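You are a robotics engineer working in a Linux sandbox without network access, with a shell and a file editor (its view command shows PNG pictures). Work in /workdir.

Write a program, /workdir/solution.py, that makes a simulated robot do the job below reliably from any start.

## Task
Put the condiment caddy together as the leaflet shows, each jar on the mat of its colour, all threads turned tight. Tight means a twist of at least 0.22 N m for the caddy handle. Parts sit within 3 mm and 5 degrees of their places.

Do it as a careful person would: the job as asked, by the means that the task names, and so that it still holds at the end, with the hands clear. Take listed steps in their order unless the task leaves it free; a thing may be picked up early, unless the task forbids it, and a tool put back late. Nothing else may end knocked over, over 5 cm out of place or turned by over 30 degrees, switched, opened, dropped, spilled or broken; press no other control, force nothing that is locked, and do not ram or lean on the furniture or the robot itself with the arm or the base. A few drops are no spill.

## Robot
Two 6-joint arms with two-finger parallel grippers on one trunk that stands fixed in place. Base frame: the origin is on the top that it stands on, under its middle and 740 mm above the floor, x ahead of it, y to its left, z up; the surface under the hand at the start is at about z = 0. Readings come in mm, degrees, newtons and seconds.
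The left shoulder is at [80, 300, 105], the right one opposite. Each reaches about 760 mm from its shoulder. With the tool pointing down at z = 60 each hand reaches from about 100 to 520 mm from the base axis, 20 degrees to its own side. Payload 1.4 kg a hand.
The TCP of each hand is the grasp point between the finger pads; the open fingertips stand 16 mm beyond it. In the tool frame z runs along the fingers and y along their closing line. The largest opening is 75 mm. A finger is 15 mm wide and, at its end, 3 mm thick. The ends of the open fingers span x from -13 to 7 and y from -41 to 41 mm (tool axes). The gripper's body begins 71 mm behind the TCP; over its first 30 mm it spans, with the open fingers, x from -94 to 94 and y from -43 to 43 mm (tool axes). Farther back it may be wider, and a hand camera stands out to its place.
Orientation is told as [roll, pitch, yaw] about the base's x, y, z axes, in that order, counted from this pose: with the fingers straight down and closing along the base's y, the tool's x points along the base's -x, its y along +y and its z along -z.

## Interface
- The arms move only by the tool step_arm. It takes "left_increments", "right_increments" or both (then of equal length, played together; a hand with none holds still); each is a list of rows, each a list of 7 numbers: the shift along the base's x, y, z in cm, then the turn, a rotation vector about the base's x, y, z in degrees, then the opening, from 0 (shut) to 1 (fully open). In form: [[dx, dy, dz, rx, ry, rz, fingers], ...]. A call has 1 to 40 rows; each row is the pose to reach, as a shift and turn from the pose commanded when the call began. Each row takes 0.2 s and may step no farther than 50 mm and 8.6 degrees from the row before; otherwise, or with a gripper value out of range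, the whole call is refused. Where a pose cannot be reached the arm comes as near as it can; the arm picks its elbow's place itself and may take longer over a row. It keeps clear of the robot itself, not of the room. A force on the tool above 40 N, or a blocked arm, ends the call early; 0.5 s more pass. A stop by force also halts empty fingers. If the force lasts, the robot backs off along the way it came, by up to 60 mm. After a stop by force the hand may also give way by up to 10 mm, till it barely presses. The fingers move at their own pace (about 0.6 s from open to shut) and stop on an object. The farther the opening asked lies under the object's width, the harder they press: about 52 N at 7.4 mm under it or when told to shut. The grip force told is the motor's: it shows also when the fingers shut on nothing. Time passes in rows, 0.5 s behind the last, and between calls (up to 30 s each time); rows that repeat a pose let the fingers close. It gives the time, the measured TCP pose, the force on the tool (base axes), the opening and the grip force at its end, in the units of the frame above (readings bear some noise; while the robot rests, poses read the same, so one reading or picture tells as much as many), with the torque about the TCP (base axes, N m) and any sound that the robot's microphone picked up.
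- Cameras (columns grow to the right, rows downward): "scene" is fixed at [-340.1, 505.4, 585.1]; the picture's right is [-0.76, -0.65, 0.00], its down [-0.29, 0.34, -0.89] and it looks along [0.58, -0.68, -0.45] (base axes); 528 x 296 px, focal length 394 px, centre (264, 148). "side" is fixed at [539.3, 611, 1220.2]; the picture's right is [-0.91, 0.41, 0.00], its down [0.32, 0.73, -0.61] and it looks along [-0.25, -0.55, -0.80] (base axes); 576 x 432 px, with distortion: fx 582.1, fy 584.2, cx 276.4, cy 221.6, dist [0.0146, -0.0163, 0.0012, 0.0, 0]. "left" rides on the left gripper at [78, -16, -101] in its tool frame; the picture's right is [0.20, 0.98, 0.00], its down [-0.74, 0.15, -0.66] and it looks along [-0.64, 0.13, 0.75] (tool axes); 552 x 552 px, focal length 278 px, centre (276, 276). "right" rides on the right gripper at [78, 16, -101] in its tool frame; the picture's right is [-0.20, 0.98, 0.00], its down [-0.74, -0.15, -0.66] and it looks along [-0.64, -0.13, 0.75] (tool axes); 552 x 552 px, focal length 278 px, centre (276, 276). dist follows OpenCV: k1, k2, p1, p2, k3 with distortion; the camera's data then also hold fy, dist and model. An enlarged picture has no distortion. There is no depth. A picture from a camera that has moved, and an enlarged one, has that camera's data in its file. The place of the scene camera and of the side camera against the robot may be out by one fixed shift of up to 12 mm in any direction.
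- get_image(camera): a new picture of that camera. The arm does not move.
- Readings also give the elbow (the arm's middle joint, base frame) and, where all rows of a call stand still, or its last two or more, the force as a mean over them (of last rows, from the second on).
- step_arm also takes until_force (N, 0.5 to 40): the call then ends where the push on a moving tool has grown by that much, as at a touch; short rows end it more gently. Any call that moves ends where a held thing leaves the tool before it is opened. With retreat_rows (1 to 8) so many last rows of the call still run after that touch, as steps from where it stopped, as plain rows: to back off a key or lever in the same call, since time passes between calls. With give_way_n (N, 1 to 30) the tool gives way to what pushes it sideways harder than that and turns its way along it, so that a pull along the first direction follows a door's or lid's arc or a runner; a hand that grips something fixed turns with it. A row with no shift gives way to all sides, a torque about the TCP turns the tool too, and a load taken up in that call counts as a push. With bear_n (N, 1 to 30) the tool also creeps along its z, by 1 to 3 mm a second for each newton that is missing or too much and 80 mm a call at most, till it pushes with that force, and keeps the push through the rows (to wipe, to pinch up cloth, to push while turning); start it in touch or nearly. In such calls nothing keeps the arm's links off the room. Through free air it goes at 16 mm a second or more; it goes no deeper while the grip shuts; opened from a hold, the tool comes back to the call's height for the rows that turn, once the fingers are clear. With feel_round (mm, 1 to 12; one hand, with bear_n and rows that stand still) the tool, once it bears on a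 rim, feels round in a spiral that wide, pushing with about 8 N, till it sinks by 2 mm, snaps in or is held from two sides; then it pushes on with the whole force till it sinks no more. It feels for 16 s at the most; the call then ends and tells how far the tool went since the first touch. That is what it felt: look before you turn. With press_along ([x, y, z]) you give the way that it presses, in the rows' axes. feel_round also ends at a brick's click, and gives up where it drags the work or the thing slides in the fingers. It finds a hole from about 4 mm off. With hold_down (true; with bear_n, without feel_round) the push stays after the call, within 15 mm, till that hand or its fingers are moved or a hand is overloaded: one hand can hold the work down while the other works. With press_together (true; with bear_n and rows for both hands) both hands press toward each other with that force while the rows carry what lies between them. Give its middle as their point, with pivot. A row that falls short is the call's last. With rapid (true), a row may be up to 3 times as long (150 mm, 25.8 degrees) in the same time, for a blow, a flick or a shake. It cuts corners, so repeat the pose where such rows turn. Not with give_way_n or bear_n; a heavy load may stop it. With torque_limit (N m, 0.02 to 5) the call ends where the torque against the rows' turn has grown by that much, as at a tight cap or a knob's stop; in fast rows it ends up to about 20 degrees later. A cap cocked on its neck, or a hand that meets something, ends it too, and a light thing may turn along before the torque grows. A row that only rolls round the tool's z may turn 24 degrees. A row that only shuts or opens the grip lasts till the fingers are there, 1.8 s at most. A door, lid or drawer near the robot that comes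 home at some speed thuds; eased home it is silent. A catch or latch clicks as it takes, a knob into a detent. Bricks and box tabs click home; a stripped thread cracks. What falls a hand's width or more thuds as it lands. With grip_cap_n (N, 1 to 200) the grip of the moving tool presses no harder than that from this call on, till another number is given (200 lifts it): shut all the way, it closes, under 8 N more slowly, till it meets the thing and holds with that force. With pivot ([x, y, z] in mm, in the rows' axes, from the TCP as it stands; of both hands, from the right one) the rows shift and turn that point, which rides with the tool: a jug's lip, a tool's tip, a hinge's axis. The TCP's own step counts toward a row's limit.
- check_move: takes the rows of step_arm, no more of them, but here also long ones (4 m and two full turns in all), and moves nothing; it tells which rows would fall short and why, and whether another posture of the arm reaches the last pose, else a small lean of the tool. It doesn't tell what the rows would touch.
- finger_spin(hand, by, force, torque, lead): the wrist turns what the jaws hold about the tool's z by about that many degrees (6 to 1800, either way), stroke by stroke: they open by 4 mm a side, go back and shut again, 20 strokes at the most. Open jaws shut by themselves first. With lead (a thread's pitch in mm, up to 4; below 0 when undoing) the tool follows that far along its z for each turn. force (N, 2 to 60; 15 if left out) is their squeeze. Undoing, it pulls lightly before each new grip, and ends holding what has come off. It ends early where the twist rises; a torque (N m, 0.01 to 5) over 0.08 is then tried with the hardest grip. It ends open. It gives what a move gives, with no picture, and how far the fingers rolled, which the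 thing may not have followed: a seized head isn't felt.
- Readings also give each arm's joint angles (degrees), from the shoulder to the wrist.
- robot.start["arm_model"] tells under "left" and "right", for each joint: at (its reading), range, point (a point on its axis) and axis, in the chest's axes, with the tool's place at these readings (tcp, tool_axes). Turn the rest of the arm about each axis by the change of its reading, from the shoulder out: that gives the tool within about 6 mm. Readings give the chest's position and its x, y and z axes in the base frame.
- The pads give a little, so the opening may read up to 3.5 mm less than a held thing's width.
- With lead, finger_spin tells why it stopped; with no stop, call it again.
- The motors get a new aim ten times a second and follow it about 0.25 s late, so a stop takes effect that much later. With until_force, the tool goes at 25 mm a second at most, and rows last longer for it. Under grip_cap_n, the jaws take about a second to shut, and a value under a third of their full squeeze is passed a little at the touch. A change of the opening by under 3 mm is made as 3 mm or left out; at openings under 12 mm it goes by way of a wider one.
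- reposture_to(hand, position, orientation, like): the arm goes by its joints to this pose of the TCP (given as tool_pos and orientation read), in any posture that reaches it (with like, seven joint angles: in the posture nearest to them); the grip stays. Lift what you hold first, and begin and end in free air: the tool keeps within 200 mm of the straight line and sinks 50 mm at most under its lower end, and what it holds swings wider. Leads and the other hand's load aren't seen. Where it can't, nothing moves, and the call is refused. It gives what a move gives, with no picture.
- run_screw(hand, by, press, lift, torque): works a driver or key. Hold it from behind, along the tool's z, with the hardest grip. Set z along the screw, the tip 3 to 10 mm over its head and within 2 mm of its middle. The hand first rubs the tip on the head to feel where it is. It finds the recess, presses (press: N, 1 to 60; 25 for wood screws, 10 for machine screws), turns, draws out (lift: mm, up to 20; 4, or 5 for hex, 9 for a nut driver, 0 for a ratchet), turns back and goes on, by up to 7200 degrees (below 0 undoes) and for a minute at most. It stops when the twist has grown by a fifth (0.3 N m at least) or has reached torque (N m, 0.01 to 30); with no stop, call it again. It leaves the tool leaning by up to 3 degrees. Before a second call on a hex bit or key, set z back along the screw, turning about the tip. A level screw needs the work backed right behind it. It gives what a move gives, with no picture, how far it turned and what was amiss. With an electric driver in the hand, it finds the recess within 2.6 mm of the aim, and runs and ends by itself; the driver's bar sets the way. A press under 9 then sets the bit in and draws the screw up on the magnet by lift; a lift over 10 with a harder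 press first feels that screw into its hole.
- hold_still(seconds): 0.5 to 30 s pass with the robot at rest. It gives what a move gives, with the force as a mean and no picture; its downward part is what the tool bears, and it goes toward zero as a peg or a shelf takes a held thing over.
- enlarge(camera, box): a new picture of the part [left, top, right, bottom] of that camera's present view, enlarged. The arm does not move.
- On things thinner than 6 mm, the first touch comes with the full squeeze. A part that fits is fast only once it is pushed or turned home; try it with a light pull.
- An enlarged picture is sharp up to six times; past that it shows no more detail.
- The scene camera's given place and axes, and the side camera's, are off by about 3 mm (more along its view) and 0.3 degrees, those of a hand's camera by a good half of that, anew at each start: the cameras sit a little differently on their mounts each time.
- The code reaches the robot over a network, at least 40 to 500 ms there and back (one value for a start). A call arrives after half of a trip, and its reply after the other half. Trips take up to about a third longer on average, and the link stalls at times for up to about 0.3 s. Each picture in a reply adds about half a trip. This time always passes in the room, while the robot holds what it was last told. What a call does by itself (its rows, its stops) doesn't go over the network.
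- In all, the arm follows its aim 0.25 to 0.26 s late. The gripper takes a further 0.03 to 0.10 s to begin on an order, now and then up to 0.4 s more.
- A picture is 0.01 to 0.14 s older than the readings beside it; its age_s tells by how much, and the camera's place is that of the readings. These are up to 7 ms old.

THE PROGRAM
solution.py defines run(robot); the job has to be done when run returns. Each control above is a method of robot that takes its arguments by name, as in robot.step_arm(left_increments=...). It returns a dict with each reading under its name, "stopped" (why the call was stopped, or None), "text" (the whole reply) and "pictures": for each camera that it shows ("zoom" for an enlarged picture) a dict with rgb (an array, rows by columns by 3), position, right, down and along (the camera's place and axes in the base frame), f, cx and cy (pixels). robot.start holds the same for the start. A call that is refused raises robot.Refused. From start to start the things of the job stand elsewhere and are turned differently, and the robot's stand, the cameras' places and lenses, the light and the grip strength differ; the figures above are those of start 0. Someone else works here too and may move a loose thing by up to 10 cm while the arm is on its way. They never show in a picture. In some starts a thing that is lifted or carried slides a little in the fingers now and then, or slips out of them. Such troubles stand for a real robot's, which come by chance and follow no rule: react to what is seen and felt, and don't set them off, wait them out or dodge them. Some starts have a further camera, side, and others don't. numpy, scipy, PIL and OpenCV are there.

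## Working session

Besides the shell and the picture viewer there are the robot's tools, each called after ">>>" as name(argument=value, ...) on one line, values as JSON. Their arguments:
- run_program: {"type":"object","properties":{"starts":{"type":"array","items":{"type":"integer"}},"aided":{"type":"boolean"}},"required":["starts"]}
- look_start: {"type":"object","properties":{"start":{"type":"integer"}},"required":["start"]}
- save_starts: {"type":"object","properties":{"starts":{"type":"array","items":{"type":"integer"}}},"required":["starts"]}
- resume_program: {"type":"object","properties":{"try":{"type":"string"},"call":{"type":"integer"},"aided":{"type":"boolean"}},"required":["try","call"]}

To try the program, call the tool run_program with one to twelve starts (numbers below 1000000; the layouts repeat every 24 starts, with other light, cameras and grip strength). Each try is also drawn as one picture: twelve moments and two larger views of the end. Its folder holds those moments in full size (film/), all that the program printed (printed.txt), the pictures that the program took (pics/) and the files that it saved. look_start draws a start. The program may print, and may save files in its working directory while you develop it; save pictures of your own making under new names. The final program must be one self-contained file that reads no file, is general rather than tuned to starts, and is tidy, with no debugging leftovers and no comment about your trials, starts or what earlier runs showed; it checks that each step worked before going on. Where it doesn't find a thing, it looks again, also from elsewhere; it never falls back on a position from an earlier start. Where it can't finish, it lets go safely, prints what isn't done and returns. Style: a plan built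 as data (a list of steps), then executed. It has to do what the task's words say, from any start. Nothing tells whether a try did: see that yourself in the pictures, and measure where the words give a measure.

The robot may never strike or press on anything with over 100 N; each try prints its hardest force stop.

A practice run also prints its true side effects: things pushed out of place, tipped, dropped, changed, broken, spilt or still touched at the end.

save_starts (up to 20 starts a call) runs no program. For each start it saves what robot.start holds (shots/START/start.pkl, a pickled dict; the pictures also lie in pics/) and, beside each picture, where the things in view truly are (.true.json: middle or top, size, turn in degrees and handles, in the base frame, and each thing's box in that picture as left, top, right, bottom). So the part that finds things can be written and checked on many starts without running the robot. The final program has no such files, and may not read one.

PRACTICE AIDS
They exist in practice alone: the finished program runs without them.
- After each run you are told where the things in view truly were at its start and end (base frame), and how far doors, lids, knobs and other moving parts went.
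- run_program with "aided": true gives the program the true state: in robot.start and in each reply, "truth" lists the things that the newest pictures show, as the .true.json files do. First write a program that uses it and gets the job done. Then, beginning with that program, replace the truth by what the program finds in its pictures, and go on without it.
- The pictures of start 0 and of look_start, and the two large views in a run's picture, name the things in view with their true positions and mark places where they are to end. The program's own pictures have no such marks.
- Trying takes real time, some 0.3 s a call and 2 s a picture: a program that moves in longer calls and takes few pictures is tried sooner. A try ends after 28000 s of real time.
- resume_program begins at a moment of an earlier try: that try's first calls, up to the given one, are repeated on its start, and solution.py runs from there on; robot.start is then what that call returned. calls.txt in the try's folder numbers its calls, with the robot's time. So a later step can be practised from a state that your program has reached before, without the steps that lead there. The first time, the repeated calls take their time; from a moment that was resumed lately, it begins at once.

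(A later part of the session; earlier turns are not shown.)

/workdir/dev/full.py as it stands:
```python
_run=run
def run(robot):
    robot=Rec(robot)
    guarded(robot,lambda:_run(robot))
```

>>> run_program(starts=[0,1,2,3,4,5,6,7,8,9,10,11], aided=true)

```text
start 0: the program ran to its end; ended at 1087 s after 593 calls; force stops 0; side effects: none; picture: runs/022_start0/film.png
truly, at the start (base frame, mm): caddy base middle [318.0, -266.0, 42.0], turned 1.0 degrees; ring plate middle [491.0, 63.0, 12.0], turned -71.0 degrees; brass pillar middle [187.0, -257.0, 22.0], turned -134.0 degrees; condiment spoon middle [404.0, -420.0, 69.0], turned -90.0 degrees; chilli flake jar middle [110.0, -533.0, 35.0], turned 102.0 degrees; jar lid middle [369.0, -741.0, 15.0], turned 48.0 degrees; brass pillar middle [241.0, -418.0, 22.0], turned 95.0 degrees; condiment spoon middle [404.0, -462.0, 69.0], turned -90.0 degrees; sugar jar middle [168.0, 82.0, 35.0], turned -160.0 degrees; jar lid middle [207.0, 249.0, 15.0], turned 147.0 degrees; brass pillar middle [313.0, -404.0, 22.0], turned -60.0 degrees; condiment spoon middle [404.0, -504.0, 69.0], turned -90.0 degrees; fish sauce jar middle [257.0, -71.0, 35.0], turned -120.0 degrees; jar lid middle [269.0, 87.0, 15.0], turned -106.0 degrees; brass pillar middle [381.0, -667.0, 22.0], turned 85.0 degrees; condiment spoon middle [404.0, -546.0, 69.0], turned -90.0 degrees
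truly, at the end (base frame, mm): caddy base middle [318.0, -267.0, 42.0], turned 1.0 degrees; ring plate middle [318.0, -267.0, 59.0], turned -89.0 degrees; brass pillar middle [317.0, -184.0, 35.0], turned -88.0 degrees; condiment spoon middle [399.0, -183.0, 72.0], turned 1.0 degrees; chilli flake jar middle [274.0, -312.0, 57.0], turned 177.0 degrees; jar lid middle [360.0, -223.0, 100.0], turned 155.0 degrees; brass pillar middle [399.0, -265.0, 35.0], turned 130.0 degrees; condiment spoon middle [235.0, -185.0, 72.0], turned 2.0 degrees; sugar jar middle [362.0, -309.0, 57.0], turned 131.0 degrees; jar lid middle [273.0, -312.0, 100.0], turned 73.0 degrees; brass pillar middle [319.0, -349.0, 35.0], turned -44.0 degrees; condiment spoon middle [401.0, -347.0, 72.0], turned 3.0 degrees; fish sauce jar middle [360.0, -222.0, 57.0], turned -149.0 degrees; jar lid middle [272.0, -224.0, 100.0], turned -150.0 degrees; brass pillar middle [236.0, -267.0, 35.0], turned -109.0 degrees; condiment spoon middle [237.0, -351.0, 72.0], turned 2.0 degrees
pillar 3: the pillar has slipped out of the hand; looking again
pillar 4: no pillar is seen; looking again
The caddy is put together.
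[593] END real 1261 calls 973 cpu 154 sim 1087

start 1: the program ran to its end; ended at 1040 s after 521 calls; force stops 0; side effects: none; picture: runs/022_start1/film.png
truly, at the start (base frame, mm): caddy base middle [370.0, -55.0, 42.0], turned 76.0 degrees; ring plate middle [393.0, 389.0, 12.0], turned 3.0 degrees; brass pillar middle [242.0, -227.0, 22.0], turned 155.0 degrees; condiment spoon middle [404.0, -220.0, 69.0], turned -90.0 degrees; chilli flake jar middle [485.0, -423.0, 35.0], turned -65.0 degrees; jar lid middle [115.0, -140.0, 15.0], turned -85.0 degrees; brass pillar middle [165.0, -255.0, 22.0], turned -97.0 degrees; condiment spoon middle [404.0, -262.0, 69.0], turned -90.0 degrees; sugar jar middle [286.0, 178.0, 35.0], turned -146.0 degrees; jar lid middle [128.0, 126.0, 15.0], turned -72.0 degrees; brass pillar middle [321.0, -474.0, 22.0], turned -140.0 degrees; condiment spoon middle [404.0, -304.0, 69.0], turned -90.0 degrees; fish sauce jar middle [122.0, 21.0, 35.0], turned 46.0 degrees; jar lid middle [420.0, 143.0, 15.0], turned -154.0 degrees; brass pillar middle [463.0, -244.0, 22.0], turned 107.0 degrees; condiment spoon middle [404.0, -346.0, 69.0], turned -90.0 degrees
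truly, at the end (base frame, mm): caddy base middle [370.0, -55.0, 42.0], turned 76.0 degrees; ring plate middle [370.0, -55.0, 59.0], turned -104.0 degrees; brass pillar middle [291.0, -35.0, 35.0], turned -175.0 degrees; condiment spoon middle [311.0, 45.0, 72.0], turned 76.0 degrees; chilli flake jar middle [401.0, -109.0, 57.0], turned -35.0 degrees; jar lid middle [402.0, -109.0, 100.0], turned -99.0 degrees; brass pillar middle [449.0, -75.0, 35.0], turned -52.0 degrees; condiment spoon middle [429.0, -154.0, 72.0], turned 77.0 degrees; sugar jar middle [422.0, -23.0, 57.0], turned -161.0 degrees; jar lid middle [422.0, -24.0, 100.0], turned -132.0 degrees; brass pillar middle [390.0, 26.0, 35.0], turned -65.0 degrees; condiment spoon middle [270.0, -114.0, 72.0], turned 77.0 degrees; fish sauce jar middle [338.0, -1.0, 57.0], turned 77.0 degrees; jar lid middle [338.0, -2.0, 100.0], turned -168.0 degrees; brass pillar middle [351.0, -134.0, 35.0], turned 137.0 degrees; condiment spoon middle [470.0, 5.0, 72.0], turned 74.0 degrees
The caddy is put together.
[521] END real 1183 calls 966 cpu 102 sim 1040

start 2: the program ran to its end; ended at 1101 s after 520 calls; force stops 0; side effects: none; picture: runs/022_start2/film.png
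truly, at the start (base frame, mm): caddy base middle [315.0, 155.0, 42.0], turned -90.0 degrees; ring plate middle [509.0, 486.0, 12.0], turned 37.0 degrees; brass pillar middle [344.0, 289.0, 22.0], turned 118.0 degrees; condiment spoon middle [404.0, -20.0, 69.0], turned -90.0 degrees; chilli flake jar middle [185.0, -89.0, 35.0], turned -80.0 degrees; jar lid middle [347.0, -273.0, 15.0], turned 167.0 degrees; brass pillar middle [453.0, -179.0, 22.0], turned -156.0 degrees; condiment spoon middle [404.0, -62.0, 69.0], turned -90.0 degrees; sugar jar middle [262.0, 3.0, 35.0], turned 174.0 degrees; jar lid middle [305.0, 423.0, 15.0], turned -25.0 degrees; brass pillar middle [451.0, 34.0, 22.0], turned -146.0 degrees; condiment spoon middle [404.0, -104.0, 69.0], turned -90.0 degrees; fish sauce jar middle [210.0, 396.0, 35.0], turned 131.0 degrees; jar lid middle [140.0, 575.0, 15.0], turned -133.0 degrees; brass pillar middle [226.0, -331.0, 22.0], turned -169.0 degrees; condiment spoon middle [404.0, -146.0, 69.0], turned -90.0 degrees
truly, at the end (base frame, mm): caddy base middle [315.0, 155.0, 42.0], turned -90.0 degrees; ring plate middle [315.0, 155.0, 59.0], turned 0.0 degrees; brass pillar middle [397.0, 155.0, 35.0], turned 87.0 degrees; condiment spoon middle [397.0, 72.0, 72.0], turned -89.0 degrees; chilli flake jar middle [270.0, 199.0, 57.0], turned -35.0 degrees; jar lid middle [271.0, 200.0, 100.0], turned -118.0 degrees; brass pillar middle [314.0, 237.0, 35.0], turned -7.0 degrees; condiment spoon middle [397.0, 238.0, 72.0], turned -88.0 degrees; sugar jar middle [270.0, 112.0, 57.0], turned -171.0 degrees; jar lid middle [359.0, 110.0, 100.0], turned -85.0 degrees; brass pillar middle [234.0, 154.0, 35.0], turned -131.0 degrees; condiment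 spoon middle [232.0, 237.0, 72.0], turned -63.0 degrees; fish sauce jar middle [358.0, 111.0, 57.0], turned 41.0 degrees; jar lid middle [359.0, 198.0, 100.0], turned 136.0 degrees; brass pillar middle [315.0, 73.0, 35.0], turned -64.0 degrees; condiment spoon middle [233.0, 74.0, 72.0], turned -91.0 degrees
lid on the red jar: the fingers do not get round the lid; looking again
The caddy is put together.
[520] END real 1216 calls 960 cpu 128 sim 1101

start 3: the program ran to its end; ended at 1136 s after 530 calls; force stops 0; side effects: none; picture: runs/022_start3/film.png
truly, at the start (base frame, mm): caddy base middle [221.0, 4.0, 42.0], turned 79.0 degrees; ring plate middle [483.0, 298.0, 12.0], turned -124.0 degrees; brass pillar middle [366.0, -30.0, 22.0], turned -130.0 degrees; condiment spoon middle [404.0, -220.0, 69.0], turned -90.0 degrees; chilli flake jar middle [431.0, -85.0, 35.0], turned -60.0 degrees; jar lid middle [393.0, -494.0, 15.0], turned 39.0 degrees; brass pillar middle [462.0, -11.0, 22.0], turned -177.0 degrees; condiment spoon middle [404.0, -262.0, 69.0], turned -90.0 degrees; sugar jar middle [294.0, 313.0, 35.0], turned -125.0 degrees; jar lid middle [393.0, 80.0, 15.0], turned 106.0 degrees; brass pillar middle [448.0, -398.0, 22.0], turned 173.0 degrees; condiment spoon middle [404.0, -304.0, 69.0], turned -90.0 degrees; fish sauce jar middle [179.0, 227.0, 35.0], turned -143.0 degrees; jar lid middle [235.0, 405.0, 15.0], turned -52.0 degrees; brass pillar middle [306.0, -451.0, 22.0], turned 180.0 degrees; condiment spoon middle [404.0, -346.0, 69.0], turned -90.0 degrees
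truly, at the end (base frame, mm): caddy base middle [221.0, 4.0, 42.0], turned 80.0 degrees; ring plate middle [221.0, 4.0, 59.0], turned 169.0 degrees; brass pillar middle [236.0, 85.0, 35.0], turned -96.0 degrees; condiment spoon middle [287.0, -92.0, 72.0], turned 79.0 degrees; chilli flake jar middle [255.0, -47.0, 57.0], turned -41.0 degrees; jar lid middle [186.0, 56.0, 100.0], turned 133.0 degrees; brass pillar middle [206.0, -77.0, 35.0], turned -172.0 degrees; condiment spoon middle [126.0, -62.0, 72.0], turned 79.0 degrees; sugar jar middle [272.0, 39.0, 57.0], turned 179.0 degrees; jar lid middle [272.0, 39.0, 100.0], turned 80.0 degrees; brass pillar middle [140.0, 19.0, 35.0], turned -108.0 degrees; condiment spoon middle [316.0, 70.0, 72.0], turned 79.0 degrees; fish sauce jar middle [185.0, 56.0, 57.0], turned 147.0 degrees; jar lid middle [169.0, -31.0, 100.0], turned -151.0 degrees; brass pillar middle [302.0, -10.0, 35.0], turned -101.0 degrees; condiment spoon middle [154.0, 99.0, 72.0], turned 78.0 degrees
The caddy is put together.
[530] END real 1232 calls 1007 cpu 111 sim 1136

start 4: the program did not end by itself; ended at 163 s after 70 calls; force stops 0; side effects: none; picture: runs/022_start4/film.png
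truly, at the start (base frame, mm): caddy base middle [339.0, -117.0, 42.0], turned -84.0 degrees; ring plate middle [461.0, 188.0, 12.0], turned 18.0 degrees; brass pillar middle [488.0, -460.0, 22.0], turned -119.0 degrees; condiment spoon middle [407.0, -324.0, 69.0], turned -93.0 degrees; chilli flake jar middle [232.0, -304.0, 35.0], turned 38.0 degrees; jar lid middle [294.0, -577.0, 15.0], turned 65.0 degrees; brass pillar middle [364.0, -583.0, 22.0], turned 37.0 degrees; condiment spoon middle [405.0, -366.0, 69.0], turned -93.0 degrees; sugar jar middle [230.0, 78.0, 35.0], turned -177.0 degrees; jar lid middle [167.0, 179.0, 15.0], turned 143.0 degrees; brass pillar middle [464.0, -514.0, 22.0], turned 154.0 degrees; condiment spoon middle [402.0, -408.0, 69.0], turned -93.0 degrees; fish sauce jar middle [238.0, 402.0, 35.0], turned -160.0 degrees; jar lid middle [292.0, 265.0, 15.0], turned -5.0 degrees; brass pillar middle [186.0, -217.0, 22.0], turned 90.0 degrees; condiment spoon middle [400.0, -450.0, 69.0], turned -93.0 degrees
truly, at the end (base frame, mm): caddy base middle [339.0, -117.0, 42.0], turned -84.0 degrees; ring plate middle [461.0, 188.0, 12.0], turned 18.0 degrees; brass pillar middle [488.0, -460.0, 22.0], turned -119.0 degrees; condiment spoon middle [407.0, -324.0, 69.0], turned -93.0 degrees; chilli flake jar middle [232.0, -304.0, 35.0], turned 38.0 degrees; jar lid middle [294.0, -577.0, 15.0], turned 65.0 degrees; brass pillar middle [364.0, -583.0, 22.0], turned 37.0 degrees; condiment spoon middle [405.0, -366.0, 69.0], turned -93.0 degrees; sugar jar middle [230.0, 78.0, 35.0], turned -177.0 degrees; jar lid middle [167.0, 179.0, 15.0], turned 143.0 degrees; brass pillar middle [464.0, -514.0, 22.0], turned 154.0 degrees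; condiment spoon middle [402.0, -408.0, 69.0], turned -93.0 degrees; fish sauce jar middle [238.0, 402.0, 35.0], turned -160.0 degrees; jar lid middle [292.0, 265.0, 15.0], turned -5.0 degrees; brass pillar middle [186.0, -217.0, 22.0], turned 90.0 degrees; condiment spoon middle [400.0, -450.0, 69.0], turned -93.0 degrees

start 5: the program ran to its end; ended at 1157 s after 637 calls; force stops 0; side effects: caddy spoon is still touched; picture: runs/022_start5/film.png
truly, at the start (base frame, mm): caddy base middle [301.0, -276.0, 42.0], turned -87.0 degrees; ring plate middle [449.0, 111.0, 12.0], turned 82.0 degrees; brass pillar middle [469.0, -688.0, 22.0], turned -81.0 degrees; condiment spoon middle [406.0, -437.0, 69.0], turned -71.0 degrees; chilli flake jar middle [203.0, -761.0, 35.0], turned -120.0 degrees; jar lid middle [369.0, -740.0, 15.0], turned -53.0 degrees; brass pillar middle [337.0, -476.0, 22.0], turned -153.0 degrees; condiment spoon middle [420.0, -477.0, 69.0], turned -71.0 degrees; sugar jar middle [355.0, -100.0, 35.0], turned -34.0 degrees; jar lid middle [134.0, 218.0, 15.0], turned -81.0 degrees; brass pillar middle [306.0, -550.0, 22.0], turned -126.0 degrees; condiment spoon middle [434.0, -516.0, 69.0], turned -71.0 degrees; fish sauce jar middle [114.0, 38.0, 35.0], turned -103.0 degrees; jar lid middle [228.0, 7.0, 15.0], turned 15.0 degrees; brass pillar middle [178.0, -620.0, 22.0], turned -116.0 degrees; condiment spoon middle [448.0, -556.0, 69.0], turned -71.0 degrees
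truly, at the end (base frame, mm): caddy base middle [301.0, -276.0, 42.0], turned -87.0 degrees; ring plate middle [301.0, -276.0, 60.0], turned 2.0 degrees; brass pillar middle [220.0, -280.0, 35.0], turned -64.0 degrees; condiment spoon middle [235.0, -368.0, 164.0], turned -145.0 degrees; chilli flake jar middle [256.0, -233.0, 57.0], turned -90.0 degrees; jar lid middle [255.0, -233.0, 100.0], turned 25.0 degrees; brass pillar middle [298.0, -195.0, 35.0], turned -134.0 degrees; condiment spoon middle [383.0, -355.0, 72.0], turned -92.0 degrees; sugar jar middle [258.0, -321.0, 57.0], turned -76.0 degrees; jar lid middle [258.0, -321.0, 100.0], turned 146.0 degrees; brass pillar middle [305.0, -358.0, 35.0], turned -95.0 degrees; condiment spoon middle [219.0, -358.0, 72.0], turned -121.0 degrees; fish sauce jar middle [347.0, -319.0, 57.0], turned -175.0 degrees; jar lid middle [346.0, -318.0, 100.0], turned -42.0 degrees; brass pillar middle [384.0, -273.0, 35.0], turned -23.0 degrees; condiment spoon middle [449.0, -556.0, 69.0], turned -71.0 degrees
pillar 4: the fingers do not get round the pillar; looking again
pillar 4: no hand can bring a pillar to its place; looking again
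red jar: the red jar is not where it was; looking again
lid on the white jar: the fingers do not get round the lid; looking again
spoon 1: the spoon is not where it was; looking again
spoon 1: the spoon is not where it was; looking again
spoon 2: the spoon is not where it was; looking again
spoon 2: the spoon is not where it was; looking again
spoon 2: the spoon is not where it was; looking again
spoon 2: the spoon is not where it was; looking again
[560] NOTE stopped in row 7 (right hand): the held thing left the tool; the commanded pose is now the measured one ['stopped in row 7 (right hand): the held thing left the tool; the commanded pose is now the measured one']
spoon 2: the right arm was stopped: stopped in row 7 (right hand): the held thing left the tool; the commanded pose is now the measured one; looking again
spoon 2: the right arm cannot reach a pose on its way; looking again
[637]                                  ~~~^^^^^^^^
  File "solution.py", line 1595, in do
    self.recover(number)
    ~~~~~~~~~~~~^^^^^^^^
  File "solution.py", line 1580, in recover
    self.unload(arm)
    ~~~~~~~~~~~^^^^^
  File "solution.py", line 1552, in unload
    seats = [Seat(None, self.carry.take)] * (self.carry.take[2, 3] < 5) + self.spots(thing, here)
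            ~~~~~~~~~~~~~~~~~~~~~~~~~~~~~~^~~~~~~~~~~~~~~~~~~~~~~~~~~~~
TypeError: can't multiply sequence by non-int of type 'numpy.bool'

[637] END real 1256 calls 945 cpu 173 sim 1157

start 6: the program did not end by itself; ended at 152 s after 70 calls; force stops 0; side effects: none; picture: runs/022_start6/film.png
truly, at the start (base frame, mm): caddy base middle [330.0, 273.0, 42.0], turned -82.0 degrees; ring plate middle [528.0, 576.0, 12.0], turned 145.0 degrees; brass pillar middle [265.0, 33.0, 22.0], turned -2.0 degrees; condiment spoon middle [440.0, 67.0, 69.0], turned -90.0 degrees; chilli flake jar middle [74.0, 96.0, 35.0], turned -99.0 degrees; jar lid middle [237.0, -296.0, 15.0], turned 144.0 degrees; brass pillar middle [338.0, -239.0, 22.0], turned -29.0 degrees; condiment spoon middle [440.0, 25.0, 69.0], turned -90.0 degrees; sugar jar middle [344.0, 537.0, 35.0], turned 155.0 degrees; jar lid middle [281.0, 440.0, 15.0], turned -9.0 degrees; brass pillar middle [170.0, -182.0, 22.0], turned -56.0 degrees; condiment spoon middle [440.0, -17.0, 69.0], turned -90.0 degrees; fish sauce jar middle [224.0, 670.0, 35.0], turned -25.0 degrees; jar lid middle [139.0, 455.0, 15.0], turned -59.0 degrees; brass pillar middle [440.0, -162.0, 22.0], turned 114.0 degrees; condiment spoon middle [440.0, -59.0, 69.0], turned -90.0 degrees
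truly, at the end (base frame, mm): caddy base middle [330.0, 273.0, 42.0], turned -82.0 degrees; ring plate middle [528.0, 576.0, 12.0], turned 145.0 degrees; brass pillar middle [265.0, 33.0, 22.0], turned -2.0 degrees; condiment spoon middle [440.0, 67.0, 69.0], turned -90.0 degrees; chilli flake jar middle [74.0, 96.0, 35.0], turned -99.0 degrees; jar lid middle [237.0, -296.0, 15.0], turned 144.0 degrees; brass pillar middle [338.0, -239.0, 22.0], turned -29.0 degrees; condiment spoon middle [440.0, 25.0, 69.0], turned -90.0 degrees; sugar jar middle [344.0, 537.0, 35.0], turned 155.0 degrees; jar lid middle [281.0, 440.0, 15.0], turned -9.0 degrees; brass pillar middle [170.0, -182.0, 22.0], turned -56.0 degrees; condiment spoon middle [440.0, -17.0, 69.0], turned -90.0 degrees; fish sauce jar middle [224.0, 670.0, 35.0], turned -25.0 degrees; jar lid middle [139.0, 455.0, 15.0], turned -59.0 degrees; brass pillar middle [440.0, -162.0, 22.0], turned 114.0 degrees; condiment spoon middle [440.0, -59.0, 69.0], turned -90.0 degrees

start 7: the program ran to its end; ended at 821 s after 508 calls; force stops 0; side effects: caddy spoon is still touched; picture: runs/022_start7/film.png
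truly, at the start (base frame, mm): caddy base middle [294.0, -223.0, 42.0], turned -85.0 degrees; ring plate middle [503.0, 41.0, 12.0], turned 83.0 degrees; brass pillar middle [419.0, -674.0, 22.0], turned 94.0 degrees; condiment spoon middle [404.0, -420.0, 69.0], turned -90.0 degrees; chilli flake jar middle [184.0, -624.0, 35.0], turned -105.0 degrees; jar lid middle [489.0, -594.0, 15.0], turned 62.0 degrees; brass pillar middle [193.0, -411.0, 22.0], turned 161.0 degrees; condiment spoon middle [404.0, -462.0, 69.0], turned -90.0 degrees; sugar jar middle [455.0, -199.0, 35.0], turned 58.0 degrees; jar lid middle [346.0, 178.0, 15.0], turned 170.0 degrees; brass pillar middle [451.0, -495.0, 22.0], turned 167.0 degrees; condiment spoon middle [404.0, -504.0, 69.0], turned -90.0 degrees; fish sauce jar middle [338.0, 8.0, 35.0], turned -16.0 degrees; jar lid middle [112.0, -95.0, 15.0], turned -75.0 degrees; brass pillar middle [264.0, -663.0, 22.0], turned -86.0 degrees; condiment spoon middle [404.0, -546.0, 69.0], turned -90.0 degrees
truly, at the end (base frame, mm): caddy base middle [294.0, -223.0, 42.0], turned -85.0 degrees; ring plate middle [293.0, -223.0, 60.0], turned 95.0 degrees; brass pillar middle [286.0, -141.0, 35.0], turned 175.0 degrees; condiment spoon middle [383.0, -296.0, 72.0], turned -79.0 degrees; chilli flake jar middle [245.0, -183.0, 57.0], turned -29.0 degrees; jar lid middle [253.0, -270.0, 100.0], turned 143.0 degrees; brass pillar middle [301.0, -304.0, 35.0], turned -148.0 degrees; condiment spoon middle [219.0, -312.0, 72.0], turned -85.0 degrees; sugar jar middle [254.0, -270.0, 57.0], turned 64.0 degrees; jar lid middle [246.0, -183.0, 100.0], turned 132.0 degrees; brass pillar middle [212.0, -230.0, 35.0], turned 172.0 degrees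; condiment spoon middle [370.0, -132.0, 95.0], turned -51.0 degrees; fish sauce jar middle [341.0, -262.0, 57.0], turned -56.0 degrees; jar lid middle [332.0, -174.0, 100.0], turned -130.0 degrees; brass pillar middle [375.0, -215.0, 35.0], turned -6.0 degrees; condiment spoon middle [404.0, -546.0, 69.0], turned -90.0 degrees
red jar: the red jar is not where it was; looking again
spoon 3: the spoon does not go in; looking again
[508]                                  ~~~^^^^^^^^
  File "solution.py", line 1595, in do
    self.recover(number)
    ~~~~~~~~~~~~^^^^^^^^
  File "solution.py", line 1580, in recover
    self.unload(arm)
    ~~~~~~~~~~~^^^^^
  File "solution.py", line 1552, in unload
    seats = [Seat(None, self.carry.take)] * (self.carry.take[2, 3] < 5) + self.spots(thing, here)
            ~~~~~~~~~~~~~~~~~~~~~~~~~~~~~~^~~~~~~~~~~~~~~~~~~~~~~~~~~~~
TypeError: can't multiply sequence by non-int of type 'numpy.bool'

[508] END real 1070 calls 858 cpu 103 sim 821

start 8: the program ran to its end; ended at 1442 s after 564 calls; force stops 0; side effects: none; picture: runs/022_start8/film.png
truly, at the start (base frame, mm): caddy base middle [315.0, -115.0, 42.0], turned -2.0 degrees; ring plate middle [315.0, 133.0, 12.0], turned 73.0 degrees; brass pillar middle [488.0, -251.0, 22.0], turned 76.0 degrees; condiment spoon middle [396.0, -265.0, 69.0], turned -87.0 degrees; chilli flake jar middle [234.0, -269.0, 35.0], turned 18.0 degrees; jar lid middle [186.0, -631.0, 15.0], turned 100.0 degrees; brass pillar middle [302.0, -418.0, 9.0], turned 92.0 degrees; condiment spoon middle [399.0, -307.0, 69.0], turned -87.0 degrees; sugar jar middle [106.0, 3.0, 35.0], turned 92.0 degrees; jar lid middle [307.0, 402.0, 15.0], turned -152.0 degrees; brass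 pillar middle [224.0, -465.0, 22.0], turned 52.0 degrees; condiment spoon middle [401.0, -349.0, 69.0], turned -87.0 degrees; fish sauce jar middle [48.0, 117.0, 35.0], turned -110.0 degrees; jar lid middle [224.0, 327.0, 15.0], turned -16.0 degrees; brass pillar middle [492.0, -495.0, 22.0], turned 151.0 degrees; condiment spoon middle [403.0, -391.0, 69.0], turned -87.0 degrees
truly, at the end (base frame, mm): caddy base middle [315.0, -115.0, 42.0], turned -2.0 degrees; ring plate middle [315.0, 133.0, 12.0], turned 73.0 degrees; brass pillar middle [318.0, -33.0, 35.0], turned 15.0 degrees; condiment spoon middle [396.0, -265.0, 69.0], turned -87.0 degrees; chilli flake jar middle [234.0, -269.0, 35.0], turned 18.0 degrees; jar lid middle [186.0, -631.0, 15.0], turned 100.0 degrees; brass pillar middle [312.0, -197.0, 35.0], turned -119.0 degrees; condiment spoon middle [399.0, -307.0, 69.0], turned -87.0 degrees; sugar jar middle [106.0, 3.0, 35.0], turned 92.0 degrees; jar lid middle [307.0, 402.0, 15.0], turned -152.0 degrees; brass pillar middle [24.0, -56.0, 9.0], turned -40.0 degrees; condiment spoon middle [401.0, -349.0, 69.0], turned -87.0 degrees; fish sauce jar middle [48.0, 117.0, 35.0], turned -110.0 degrees; jar lid middle [224.0, 327.0, 15.0], turned -16.0 degrees; brass pillar middle [397.0, -119.0, 35.0], turned 165.0 degrees; condiment spoon middle [403.0, -391.0, 69.0], turned -87.0 degrees
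pillar 1: the pillar has slipped out of the hand; looking again
pillar 4: no pillar is seen; looking again
pillar 4: no hand can bring a pillar to its place; looking again
pillar 4: no hand can bring a pillar to its place; looking again
pillar 4: no hand can bring a pillar to its place; looking again
pillar 4: no hand can bring a pillar to its place; looking again
pillar 4: no hand can bring a pillar to its place; looking again
pillar 4: no hand can bring a pillar to its place; looking again
pillar 4: no hand can bring a pillar to its place; looking again
Giving up: it has been tried too often.  Not done: pillar 4, ring plate, green jar, brown jar, red jar, white jar, lid on the green jar, lid on the brown jar, lid on the red jar, lid on the white jar, spoon 1, spoon 2, spoon 3, spoon 4, handle
[564] END real 1402 calls 931 cpu 339 sim 1442

start 9: the program ran to its end; ended at 1634 s after 766 calls; force stops 0; side effects: none; picture: runs/022_start9/film.png
truly, at the start (base frame, mm): caddy base middle [234.0, 221.0, 42.0], turned 1.0 degrees; ring plate middle [522.0, 470.0, 12.0], turned 177.0 degrees; brass pillar middle [313.0, -45.0, 22.0], turned -169.0 degrees; condiment spoon middle [404.0, -20.0, 69.0], turned -90.0 degrees; chilli flake jar middle [315.0, 45.0, 35.0], turned 87.0 degrees; jar lid middle [107.0, -163.0, 15.0], turned 177.0 degrees; brass pillar middle [246.0, 62.0, 22.0], turned 166.0 degrees; condiment spoon middle [404.0, -62.0, 69.0], turned -90.0 degrees; sugar jar middle [464.0, 164.0, 35.0], turned 99.0 degrees; jar lid middle [270.0, 531.0, 15.0], turned 176.0 degrees; brass pillar middle [206.0, -201.0, 22.0], turned -23.0 degrees; condiment spoon middle [404.0, -104.0, 69.0], turned -90.0 degrees; fish sauce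 jar middle [321.0, 419.0, 35.0], turned 70.0 degrees; jar lid middle [84.0, 565.0, 15.0], turned -16.0 degrees; brass pillar middle [467.0, -26.0, 22.0], turned 71.0 degrees; condiment spoon middle [404.0, -146.0, 69.0], turned -90.0 degrees
truly, at the end (base frame, mm): caddy base middle [234.0, 221.0, 42.0], turned 1.0 degrees; ring plate middle [234.0, 221.0, 60.0], turned 91.0 degrees; brass pillar middle [152.0, 219.0, 35.0], turned -168.0 degrees; condiment spoon middle [314.0, 304.0, 72.0], turned 1.0 degrees; chilli flake jar middle [190.0, 177.0, 57.0], turned 133.0 degrees; jar lid middle [190.0, 178.0, 100.0], turned -137.0 degrees; brass pillar middle [315.0, 222.0, 35.0], turned 167.0 degrees; condiment spoon middle [318.0, 140.0, 72.0], turned -2.0 degrees; sugar jar middle [279.0, 177.0, 57.0], turned 85.0 degrees; jar lid middle [188.0, 264.0, 100.0], turned 117.0 degrees; brass pillar middle [248.0, 308.0, 31.0], turned 103.0 degrees; condiment spoon middle [404.0, -104.0, 69.0], turned -90.0 degrees; fish sauce jar middle [277.0, 266.0, 57.0], turned 26.0 degrees; jar lid middle [276.0, 265.0, 100.0], turned -120.0 degrees; brass pillar middle [236.0, 139.0, 35.0], turned 119.0 degrees; condiment spoon middle [404.0, -146.0, 69.0], turned -90.0 degrees
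lid on the red jar: the fingers do not get round the lid; looking again
lid on the red jar: the fingers do not get round the lid; looking again
spoon 3: no hand can bring a spoon to its place; looking again
spoon 3: no hand can bring a spoon to its place; looking again
spoon 3: no hand can bring a spoon to its place; looking again
spoon 3: no hand can bring a spoon to its place; looking again
spoon 3: no hand can bring a spoon to its place; looking again
spoon 3: no hand can bring a spoon to its place; looking again
spoon 3: no hand can bring a spoon to its place; looking again
spoon 3: no hand can bring a spoon to its place; looking again
Giving up: it has been tried too often.  Not done: spoon 3, spoon 4, handle
[766] END real 1406 calls 1156 cpu 140 sim 1634

start 10: the program did not end by itself; ended at 166 s after 70 calls; force stops 0; side effects: none; picture: runs/022_start10/film.png
truly, at the start (base frame, mm): caddy base middle [342.0, -190.0, 42.0], turned -86.0 degrees; ring plate middle [443.0, 170.0, 12.0], turned -163.0 degrees; brass pillar middle [253.0, -659.0, 22.0], turned -76.0 degrees; condiment spoon middle [404.0, -420.0, 69.0], turned -90.0 degrees; chilli flake jar middle [238.0, -561.0, 35.0], turned -47.0 degrees; jar lid middle [499.0, -673.0, 15.0], turned -61.0 degrees; brass pillar middle [447.0, -461.0, 22.0], turned 115.0 degrees; condiment spoon middle [404.0, -462.0, 69.0], turned -90.0 degrees; sugar jar middle [150.0, 45.0, 35.0], turned 97.0 degrees; jar lid middle [144.0, 210.0, 15.0], turned -122.0 degrees; brass pillar middle [322.0, -532.0, 22.0], turned -126.0 degrees; condiment spoon middle [404.0, -504.0, 69.0], turned -90.0 degrees; fish sauce jar middle [76.0, -115.0, 35.0], turned 177.0 degrees; jar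 lid middle [160.0, -40.0, 15.0], turned 112.0 degrees; brass pillar middle [342.0, -641.0, 22.0], turned -27.0 degrees; condiment spoon middle [404.0, -546.0, 69.0], turned -90.0 degrees
truly, at the end (base frame, mm): caddy base middle [342.0, -190.0, 42.0], turned -86.0 degrees; ring plate middle [443.0, 170.0, 12.0], turned -163.0 degrees; brass pillar middle [253.0, -659.0, 22.0], turned -76.0 degrees; condiment spoon middle [404.0, -420.0, 69.0], turned -90.0 degrees; chilli flake jar middle [238.0, -561.0, 35.0], turned -47.0 degrees; jar lid middle [499.0, -673.0, 15.0], turned -61.0 degrees; brass pillar middle [447.0, -461.0, 22.0], turned 115.0 degrees; condiment spoon middle [404.0, -462.0, 69.0], turned -90.0 degrees; sugar jar middle [150.0, 45.0, 35.0], turned 97.0 degrees; jar lid middle [144.0, 210.0, 15.0], turned -122.0 degrees; brass pillar middle [322.0, -532.0, 22.0], turned -126.0 degrees; condiment spoon middle [404.0, -504.0, 69.0], turned -90.0 degrees; fish sauce jar middle [76.0, -115.0, 35.0], turned 177.0 degrees; jar lid middle [160.0, -40.0, 15.0], turned 112.0 degrees; brass pillar middle [342.0, -641.0, 22.0], turned -27.0 degrees; condiment spoon middle [404.0, -546.0, 69.0], turned -90.0 degrees

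start 11: the program ran to its end; ended at 1040 s after 499 calls; force stops 0; side effects: none; picture: runs/022_start11/film.png
truly, at the start (base frame, mm): caddy base middle [249.0, -273.0, 42.0], turned 84.0 degrees; ring plate middle [414.0, 120.0, 12.0], turned -92.0 degrees; brass pillar middle [164.0, -414.0, 22.0], turned 76.0 degrees; condiment spoon middle [379.0, -453.0, 69.0], turned -84.0 degrees; chilli flake jar middle [467.0, -508.0, 35.0], turned -94.0 degrees; jar lid middle [460.0, -414.0, 15.0], turned -90.0 degrees; brass pillar middle [407.0, -353.0, 22.0], turned 134.0 degrees; condiment spoon middle [384.0, -494.0, 69.0], turned -84.0 degrees; sugar jar middle [436.0, -143.0, 35.0], turned -128.0 degrees; jar lid middle [146.0, 84.0, 15.0], turned 47.0 degrees; brass pillar middle [285.0, -644.0, 22.0], turned -159.0 degrees; condiment spoon middle [388.0, -536.0, 69.0], turned -84.0 degrees; fish sauce jar middle [177.0, 194.0, 35.0], turned -12.0 degrees; jar lid middle [236.0, -60.0, 15.0], turned 150.0 degrees; brass pillar middle [449.0, -644.0, 22.0], turned 5.0 degrees; condiment spoon middle [392.0, -578.0, 69.0], turned -84.0 degrees
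truly, at the end (base frame, mm): caddy base middle [249.0, -273.0, 42.0], turned 84.0 degrees; ring plate middle [414.0, 120.0, 12.0], turned -92.0 degrees; brass pillar middle [168.0, -264.0, 35.0], turned 130.0 degrees; condiment spoon middle [379.0, -453.0, 69.0], turned -84.0 degrees; chilli flake jar middle [467.0, -508.0, 35.0], turned -94.0 degrees; jar lid middle [460.0, -414.0, 15.0], turned -90.0 degrees; brass pillar middle [257.0, -191.0, 35.0], turned 173.0 degrees; condiment spoon middle [384.0, -494.0, 69.0], turned -84.0 degrees; sugar jar middle [436.0, -143.0, 35.0], turned -128.0 degrees; jar lid middle [146.0, 84.0, 15.0], turned 47.0 degrees; brass pillar middle [331.0, -281.0, 35.0], turned -90.0 degrees; condiment spoon middle [388.0, -536.0, 69.0], turned -84.0 degrees; fish sauce jar middle [177.0, 194.0, 35.0], turned -12.0 degrees; jar lid middle [236.0, -60.0, 15.0], turned 150.0 degrees; brass pillar middle [254.0, -345.0, 31.0], turned -112.0 degrees; condiment spoon middle [392.0, -578.0, 69.0], turned -84.0 degrees
[155] NOTE stopped in row 30 (right hand): the held thing left the tool; the commanded pose is now the measured one ['stopped in row 30 (right hand): the held thing left the tool; the commanded pose is now the measured one']
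pillar 4: the right arm was stopped: stopped in row 30 (right hand): the held thing left the tool; the commanded pose is now the measured one; looking again
pillar 4: no pillar is seen; looking again
pillar 4: no pillar is seen; looking again
pillar 4: no pillar is seen; looking again
pillar 4: no pillar is seen; looking again
pillar 4: no pillar is seen; looking again
pillar 4: no pillar is seen; looking again
pillar 4: no pillar is seen; looking again
Giving up: it has been tried too often.  Not done: pillar 4, ring plate, green jar, brown jar, red jar, white jar, lid on the green jar, lid on the brown jar, lid on the red jar, lid on the white jar, spoon 1, spoon 2, spoon 3, spoon 4, handle
[499] END real 1035 calls 761 cpu 147 sim 1040
```

```bash
cd /workdir
free -m; cat /sys/fs/cgroup/memory.max 2>/dev/null; cat /sys/fs/cgroup/memory.events 2>/dev/null; ls runs/022_start4; cat runs/022_start4/printed.txt; tail -3 runs/022_start4/calls.txt | cut -c1-200; df -h /workdir | tail -1; du -sh runs
```

```text
               total        used        free      shared  buff/cache   available
Mem:            3984         364        3242          13         606        3619
Swap:              0           0           0
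calls.txt
film
film.png
pics
printed.txt
solution.py
68 159.6 s get_image
69 162.8 s step_arm
70 163.1 s get_image
/dev/vda        252G  3.3G   78G   5% /
1.9G	runs
```

```bash
cd /workdir && for s in 0 1 2 3 5 7 8 9 11; do echo "== $s"; grep -E "TROUBLE|TRUTHMOVE|left the tool|CRANK|stock" runs/022_start$s/log.txt | grep -v "TRUTHMOVE condiment" | cut -c1-130 | head -32; done
```

```text
== 0
[45] stock 20 views; missing ['handle', 'lid', 'green jar', 'brown jar', 'red jar', 'white jar', 'pillar']
[87] stock 32 views; missing []
[96] TRUTHMOVE brass pillar [ 398. -265.   64.] 1
[114] TRUTHMOVE brass pillar [ 317. -185.   68.] 1
[132] TRUTHMOVE brass pillar [ 319. -350.   66.] 6
[133] TROUBLE the pillar has slipped out of the hand
[135] TRUTHMOVE brass pillar [ 318. -350.  168.] 0
[137] TRUTHMOVE brass pillar [ 319. -349.  189.] 0
[140] stock 3 views; missing ['pillar']
[141] TRUTHMOVE brass pillar [ 160. -569.  216.] 0
[163] TRUTHMOVE brass pillar [163.  51. 245.] 47
[165] TRUTHMOVE brass pillar [349. -70. 247.] 48
[167] TRUTHMOVE brass pillar [ 426. -277.  248.] 48
[169] TRUTHMOVE brass pillar [ 378. -489.  248.] 49
[171] TRUTHMOVE brass pillar [ 209. -637.  246.] 49
[173] TRUTHMOVE brass pillar [  46. -666.  246.] 48
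[175] TRUTHMOVE brass pillar [ 256. -611.  245.] 48
[177] TRUTHMOVE brass pillar [ 399. -443.  253.] 49
[179] TRUTHMOVE brass pillar [ 419. -222.  246.] 49
[181] TRUTHMOVE brass pillar [334. -56. 251.] 49
[182] stock 20 views; missing ['pillar']
[183] TRUTHMOVE brass pillar [334. -56.   9.] 90
[199] TROUBLE no pillar is seen
[245] stock 20 views; missing []
[254] TRUTHMOVE brass pillar [ 233. -268.   72.] 0
[272] TRUTHMOVE ring plate [ 318. -264.  120.] 0
[309] TRUTHMOVE fish sauce jar [ 362. -222.  116.] 1
[330] TRUTHMOVE chilli flake jar [ 275. -310.  117.] 1
[349] TRUTHMOVE sugar jar [ 359. -308.  113.] 0
[367] TRUTHMOVE jar lid [ 271. -223.  135.] 1
[385] TRUTHMOVE jar lid [ 358. -223.  131.] 2
[404] TRUTHMOVE jar lid [ 270. -311.  130.] 2
== 1
[45] stock 20 views; missing ['handle', 'lid', 'green jar', 'brown jar', 'red jar', 'white jar', 'pillar']
[85] stock 32 views; missing []
[94] TRUTHMOVE brass pillar [392.  24.  67.] 0
[111] TRUTHMOVE brass pillar [290. -34.  69.] 0
[129] TRUTHMOVE brass pillar [450. -75.  64.] 1
[148] TRUTHMOVE brass pillar [ 352. -132.   71.] 0
[167] TRUTHMOVE ring plate [375. -54. 113.] 1
[206] TRUTHMOVE fish sauce jar [337.  -4. 117.] 0
[226] TRUTHMOVE chilli flake jar [ 401. -111.  114.] 1
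[249] TRUTHMOVE sugar jar [425. -23. 113.] 1
[289] TRUTHMOVE jar lid [338.  -3. 135.] 0
[309] TRUTHMOVE jar lid [ 403. -108.  127.] 1
[327] TRUTHMOVE jar lid [422. -23. 132.] 3
[351] CRANK -115 45
[375] CRANK -50 60
[399] CRANK -100 120
[423] CRANK -60 120
[470] CRANK -60 70
== 2
[45] stock 20 views; missing ['handle', 'lid', 'green jar', 'brown jar', 'red jar', 'white jar', 'pillar']
[90] stock 32 views; missing []
[100] TRUTHMOVE brass pillar [318.  72.  63.] 0
[118] TRUTHMOVE brass pillar [397. 156.  69.] 0
[135] TRUTHMOVE brass pillar [233. 154.  71.] 0
[155] TRUTHMOVE brass pillar [152.  32.  50.] 1
[173] TRUTHMOVE brass pillar [314. 235.  73.] 1
[190] TRUTHMOVE ring plate [315. 158. 119.] 0
[226] TRUTHMOVE fish sauce jar [360. 112. 111.] 0
[244] TRUTHMOVE chilli flake jar [268. 200. 116.] 0
[263] TRUTHMOVE sugar jar [271. 111. 117.] 0
[281] TRUTHMOVE jar lid [361. 200. 131.] 1
[298] TRUTHMOVE jar lid [360. 110. 130.] 0
[310] TROUBLE the fingers do not get round the lid
[318] stock 3 views; missing []
[328] TRUTHMOVE jar lid [273. 201. 131.] 1
[374] CRANK -70 90
[395] CRANK -85 95
[417] CRANK -105 70
[437] CRANK -45 10
[474] CRANK -70 70
== 3
[50] stock 20 views; missing ['handle', 'lid', 'green jar', 'brown jar', 'red jar', 'white jar', 'pillar']
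[91] stock 32 views; missing []
[102] TRUTHMOVE brass pillar [236.  86.  68.] 0
[121] TRUTHMOVE brass pillar [138.  19.  68.] 1
[140] TRUTHMOVE brass pillar [303.  -9.  70.] 1
[159] TRUTHMOVE brass pillar [206. -78.  63.] 2
[179] TRUTHMOVE ring plate [222.   5. 120.] 1
[220] TRUTHMOVE fish sauce jar [186.  52. 112.] 1
[241] TRUTHMOVE chilli flake jar [259. -47. 113.] 0
[261] TRUTHMOVE sugar jar [272.  36. 114.] 1
[281] TRUTHMOVE jar lid [169. -30. 128.] 1
[307] TRUTHMOVE jar lid [187.  57. 129.] 1
[342] TRUTHMOVE jar lid [274.  38. 131.] 2
[368] CRANK -105 70
[399] CRANK -70 85
[423] CRANK -110 120
[443] CRANK -105 120
[487] CRANK -85 70
== 5
[45] stock 20 views; missing ['handle', 'lid', 'green jar', 'brown jar', 'red jar', 'white jar', 'pillar']
[93] stock 32 views; missing []
[103] TRUTHMOVE brass pillar [ 306. -358.   72.] 2
[122] TRUTHMOVE brass pillar [ 379. -272.   76.] 3
[143] TRUTHMOVE brass pillar [ 214. -277.   73.] 5
[164] TROUBLE the fingers do not get round the pillar
[171] stock 3 views; missing []
[171] TROUBLE no hand can bring a pillar to its place
[213] stock 20 views; missing []
[226] TRUTHMOVE brass pillar [ 297. -198.   68.] 2
[244] TRUTHMOVE ring plate [ 299. -273.  121.] 1
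[291] TRUTHMOVE fish sauce jar [ 345. -320.  116.] 2
[305] TROUBLE the red jar is not where it was
[312] stock 3 views; missing []
[322] TRUTHMOVE chilli flake jar [ 249. -236.  121.] 1
[341] TRUTHMOVE sugar jar [ 259. -325.  115.] 1
[376] TRUTHMOVE jar lid [ 344. -318.  135.] 1
[394] TRUTHMOVE jar lid [ 252. -235.  136.] 3
[406] TROUBLE the fingers do not get round the lid
[414] stock 3 views; missing []
[423] TRUTHMOVE jar lid [208.  31.  38.] 0
[441] TRUTHMOVE jar lid [ 257. -323.  137.] 1
[454] TROUBLE the spoon is not where it was
[461] stock 3 views; missing []
[466] TROUBLE the spoon is not where it was
[477] stock 3 views; missing []
[493] CRANK -40 120
[502] TROUBLE the spoon is not where it was
[509] stock 3 views; missing []
[514] TROUBLE the spoon is not where it was
[521] stock 3 views; missing []
[526] TROUBLE the spoon is not where it was
== 7
[55] stock 20 views; missing ['handle', 'lid', 'green jar', 'brown jar', 'red jar', 'white jar', 'pillar']
[99] stock 32 views; missing []
[108] TRUTHMOVE brass pillar [ 301. -304.   68.] 0
[127] TRUTHMOVE brass pillar [ 370. -215.   76.] 3
[150] TRUTHMOVE brass pillar [ 212. -228.   75.] 1
[170] TRUTHMOVE brass pillar [ 284. -146.   72.] 3
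[188] TRUTHMOVE ring plate [ 294. -223.  124.] 1
[234] TRUTHMOVE fish sauce jar [ 336. -261.  119.] 0
[244] TRUTHMOVE chilli flake jar [ 185. -666.   35.] 0
[245] TRUTHMOVE chilli flake jar [ 186. -680.   35.] 0
[245] TROUBLE the red jar is not where it was
[246] TRUTHMOVE chilli flake jar [ 186. -696.   35.] 0
[256] stock 3 views; missing []
[265] TRUTHMOVE chilli flake jar [ 242. -186.  120.] 1
[284] TRUTHMOVE sugar jar [ 254. -268.  117.] 1
[303] TRUTHMOVE jar lid [ 331. -174.  133.] 1
[340] TRUTHMOVE jar lid [ 245. -182.  127.] 3
[359] TRUTHMOVE jar lid [ 253. -269.  131.] 3
[416] CRANK -105 120
[436] CRANK -120 50
[507] TROUBLE the spoon does not go in
== 8
[45] stock 20 views; missing ['handle', 'lid', 'green jar', 'brown jar', 'red jar', 'white jar', 'pillar']
[94] stock 32 views; missing []
[104] TRUTHMOVE brass pillar [ 403. -120.   56.] 4
[105] TROUBLE the pillar has slipped out of the hand
[107] TRUTHMOVE brass pillar [ 400. -108.  173.] 20
[109] TRUTHMOVE brass pillar [ 408. -114.  191.] 21
[111] TRUTHMOVE brass pillar [ 406. -125.  175.] 21
[113] TRUTHMOVE brass pillar [ 172. -559.  209.] 15
[125] stock 3 views; missing ['pillar']
[147] TRUTHMOVE brass pillar [178.  38. 226.] 26
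[149] TRUTHMOVE brass pillar [346. -82. 239.] 28
[151] TRUTHMOVE brass pillar [ 428. -275.  236.] 29
[153] TRUTHMOVE brass pillar [ 376. -483.  239.] 29
[155] TRUTHMOVE brass pillar [ 214. -616.  235.] 29
[157] TRUTHMOVE brass pillar [  67. -652.  224.] 23
[159] TRUTHMOVE brass pillar [ 262. -589.  227.] 25
[161] TRUTHMOVE brass pillar [ 401. -432.  235.] 25
[163] TRUTHMOVE brass pillar [ 421. -222.  228.] 26
[165] TRUTHMOVE brass pillar [335. -63. 232.] 26
[166] stock 20 views; missing ['pillar']
[167] TRUTHMOVE brass pillar [ 24. -56.   9.] 90
[177] TRUTHMOVE brass pillar [ 398. -117.   65.] 1
[199] TRUTHMOVE brass pillar [320. -30.  62.] 1
[219] TRUTHMOVE brass pillar [ 310. -199.   68.] 3
[227] TROUBLE no pillar is seen
[269] stock 20 views; missing []
[269] TROUBLE no hand can bring a pillar to its place
[311] stock 20 views; missing []
[311] TROUBLE no hand can bring a pillar to its place
[353] stock 20 views; missing []
[353] TROUBLE no hand can bring a pillar to its place
[395] stock 20 views; missing []
== 9
[45] stock 20 views; missing ['handle', 'lid', 'green jar', 'brown jar', 'red jar', 'white jar', 'pillar']
[97] stock 32 views; missing []
[107] TRUTHMOVE brass pillar [317. 221.  70.] 1
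[125] TRUTHMOVE brass pillar [226. 299.  75.] 2
[131] TRUTHMOVE brass pillar [248. 308.  31.] 90
[145] TRUTHMOVE brass pillar [237. 145.  62.] 2
[171] TRUTHMOVE brass pillar [146. 216.  74.] 0
[190] TRUTHMOVE ring plate [234. 222. 117.] 0
[228] TRUTHMOVE fish sauce jar [278. 263. 114.] 0
[246] TRUTHMOVE chilli flake jar [189. 175. 119.] 1
[264] TRUTHMOVE sugar jar [279. 179. 113.] 1
[282] TRUTHMOVE jar lid [188. 264. 135.] 0
[301] TRUTHMOVE jar lid [278. 266. 134.] 0
[317] TROUBLE the fingers do not get round the lid
[325] stock 3 views; missing []
[330] TROUBLE the fingers do not get round the lid
[338] stock 3 views; missing []
[349] TRUTHMOVE jar lid [188. 179. 133.] 1
[397] CRANK -120 90
[425] CRANK -60 55
[429] TROUBLE no hand can bring a spoon to its place
[471] stock 20 views; missing []
[471] TROUBLE no hand can bring a spoon to its place
[513] stock 20 views; missing []
[513] TROUBLE no hand can bring a spoon to its place
[555] stock 20 views; missing []
[555] TROUBLE no hand can bring a spoon to its place
[597] stock 20 views; missing []
[597] TROUBLE no hand can bring a spoon to its place
[639] stock 20 views; missing []
[639] TROUBLE no hand can bring a spoon to its place
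[681] stock 20 views; missing []
== 11
[45] stock 20 views; missing ['handle', 'lid', 'green jar', 'brown jar', 'red jar', 'white jar', 'pillar']
[93] stock 32 views; missing []
[102] TRUTHMOVE brass pillar [ 260. -193.   71.] 1
[119] TRUTHMOVE brass pillar [ 168. -263.   71.] 0
[137] TRUTHMOVE brass pillar [ 330. -280.   69.] 1
[155] TRUTHMOVE brass pillar [ 254. -345.   31.] 90
[155] NOTE stopped in row 30 (right hand): the held thing left the tool; the commanded pose is now the measured one ['stopped in r
[155] TROUBLE the right arm was stopped: stopped in row 30 (right hand): the held thing left the tool; the commanded pose is now t
[162] stock 3 views; missing ['pillar']
[204] stock 20 views; missing ['pillar']
[204] TROUBLE no pillar is seen
[246] stock 20 views; missing ['pillar']
[246] TROUBLE no pillar is seen
[288] stock 20 views; missing ['pillar']
[288] TROUBLE no pillar is seen
[330] stock 20 views; missing ['pillar']
[330] TROUBLE no pillar is seen
[372] stock 20 views; missing ['pillar']
[372] TROUBLE no pillar is seen
[414] stock 20 views; missing ['pillar']
[414] TROUBLE no pillar is seen
[456] stock 20 views; missing ['pillar']
[456] TROUBLE no pillar is seen
[498] stock 20 views; missing ['pillar']
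[498] TROUBLE it has been tried too often
```

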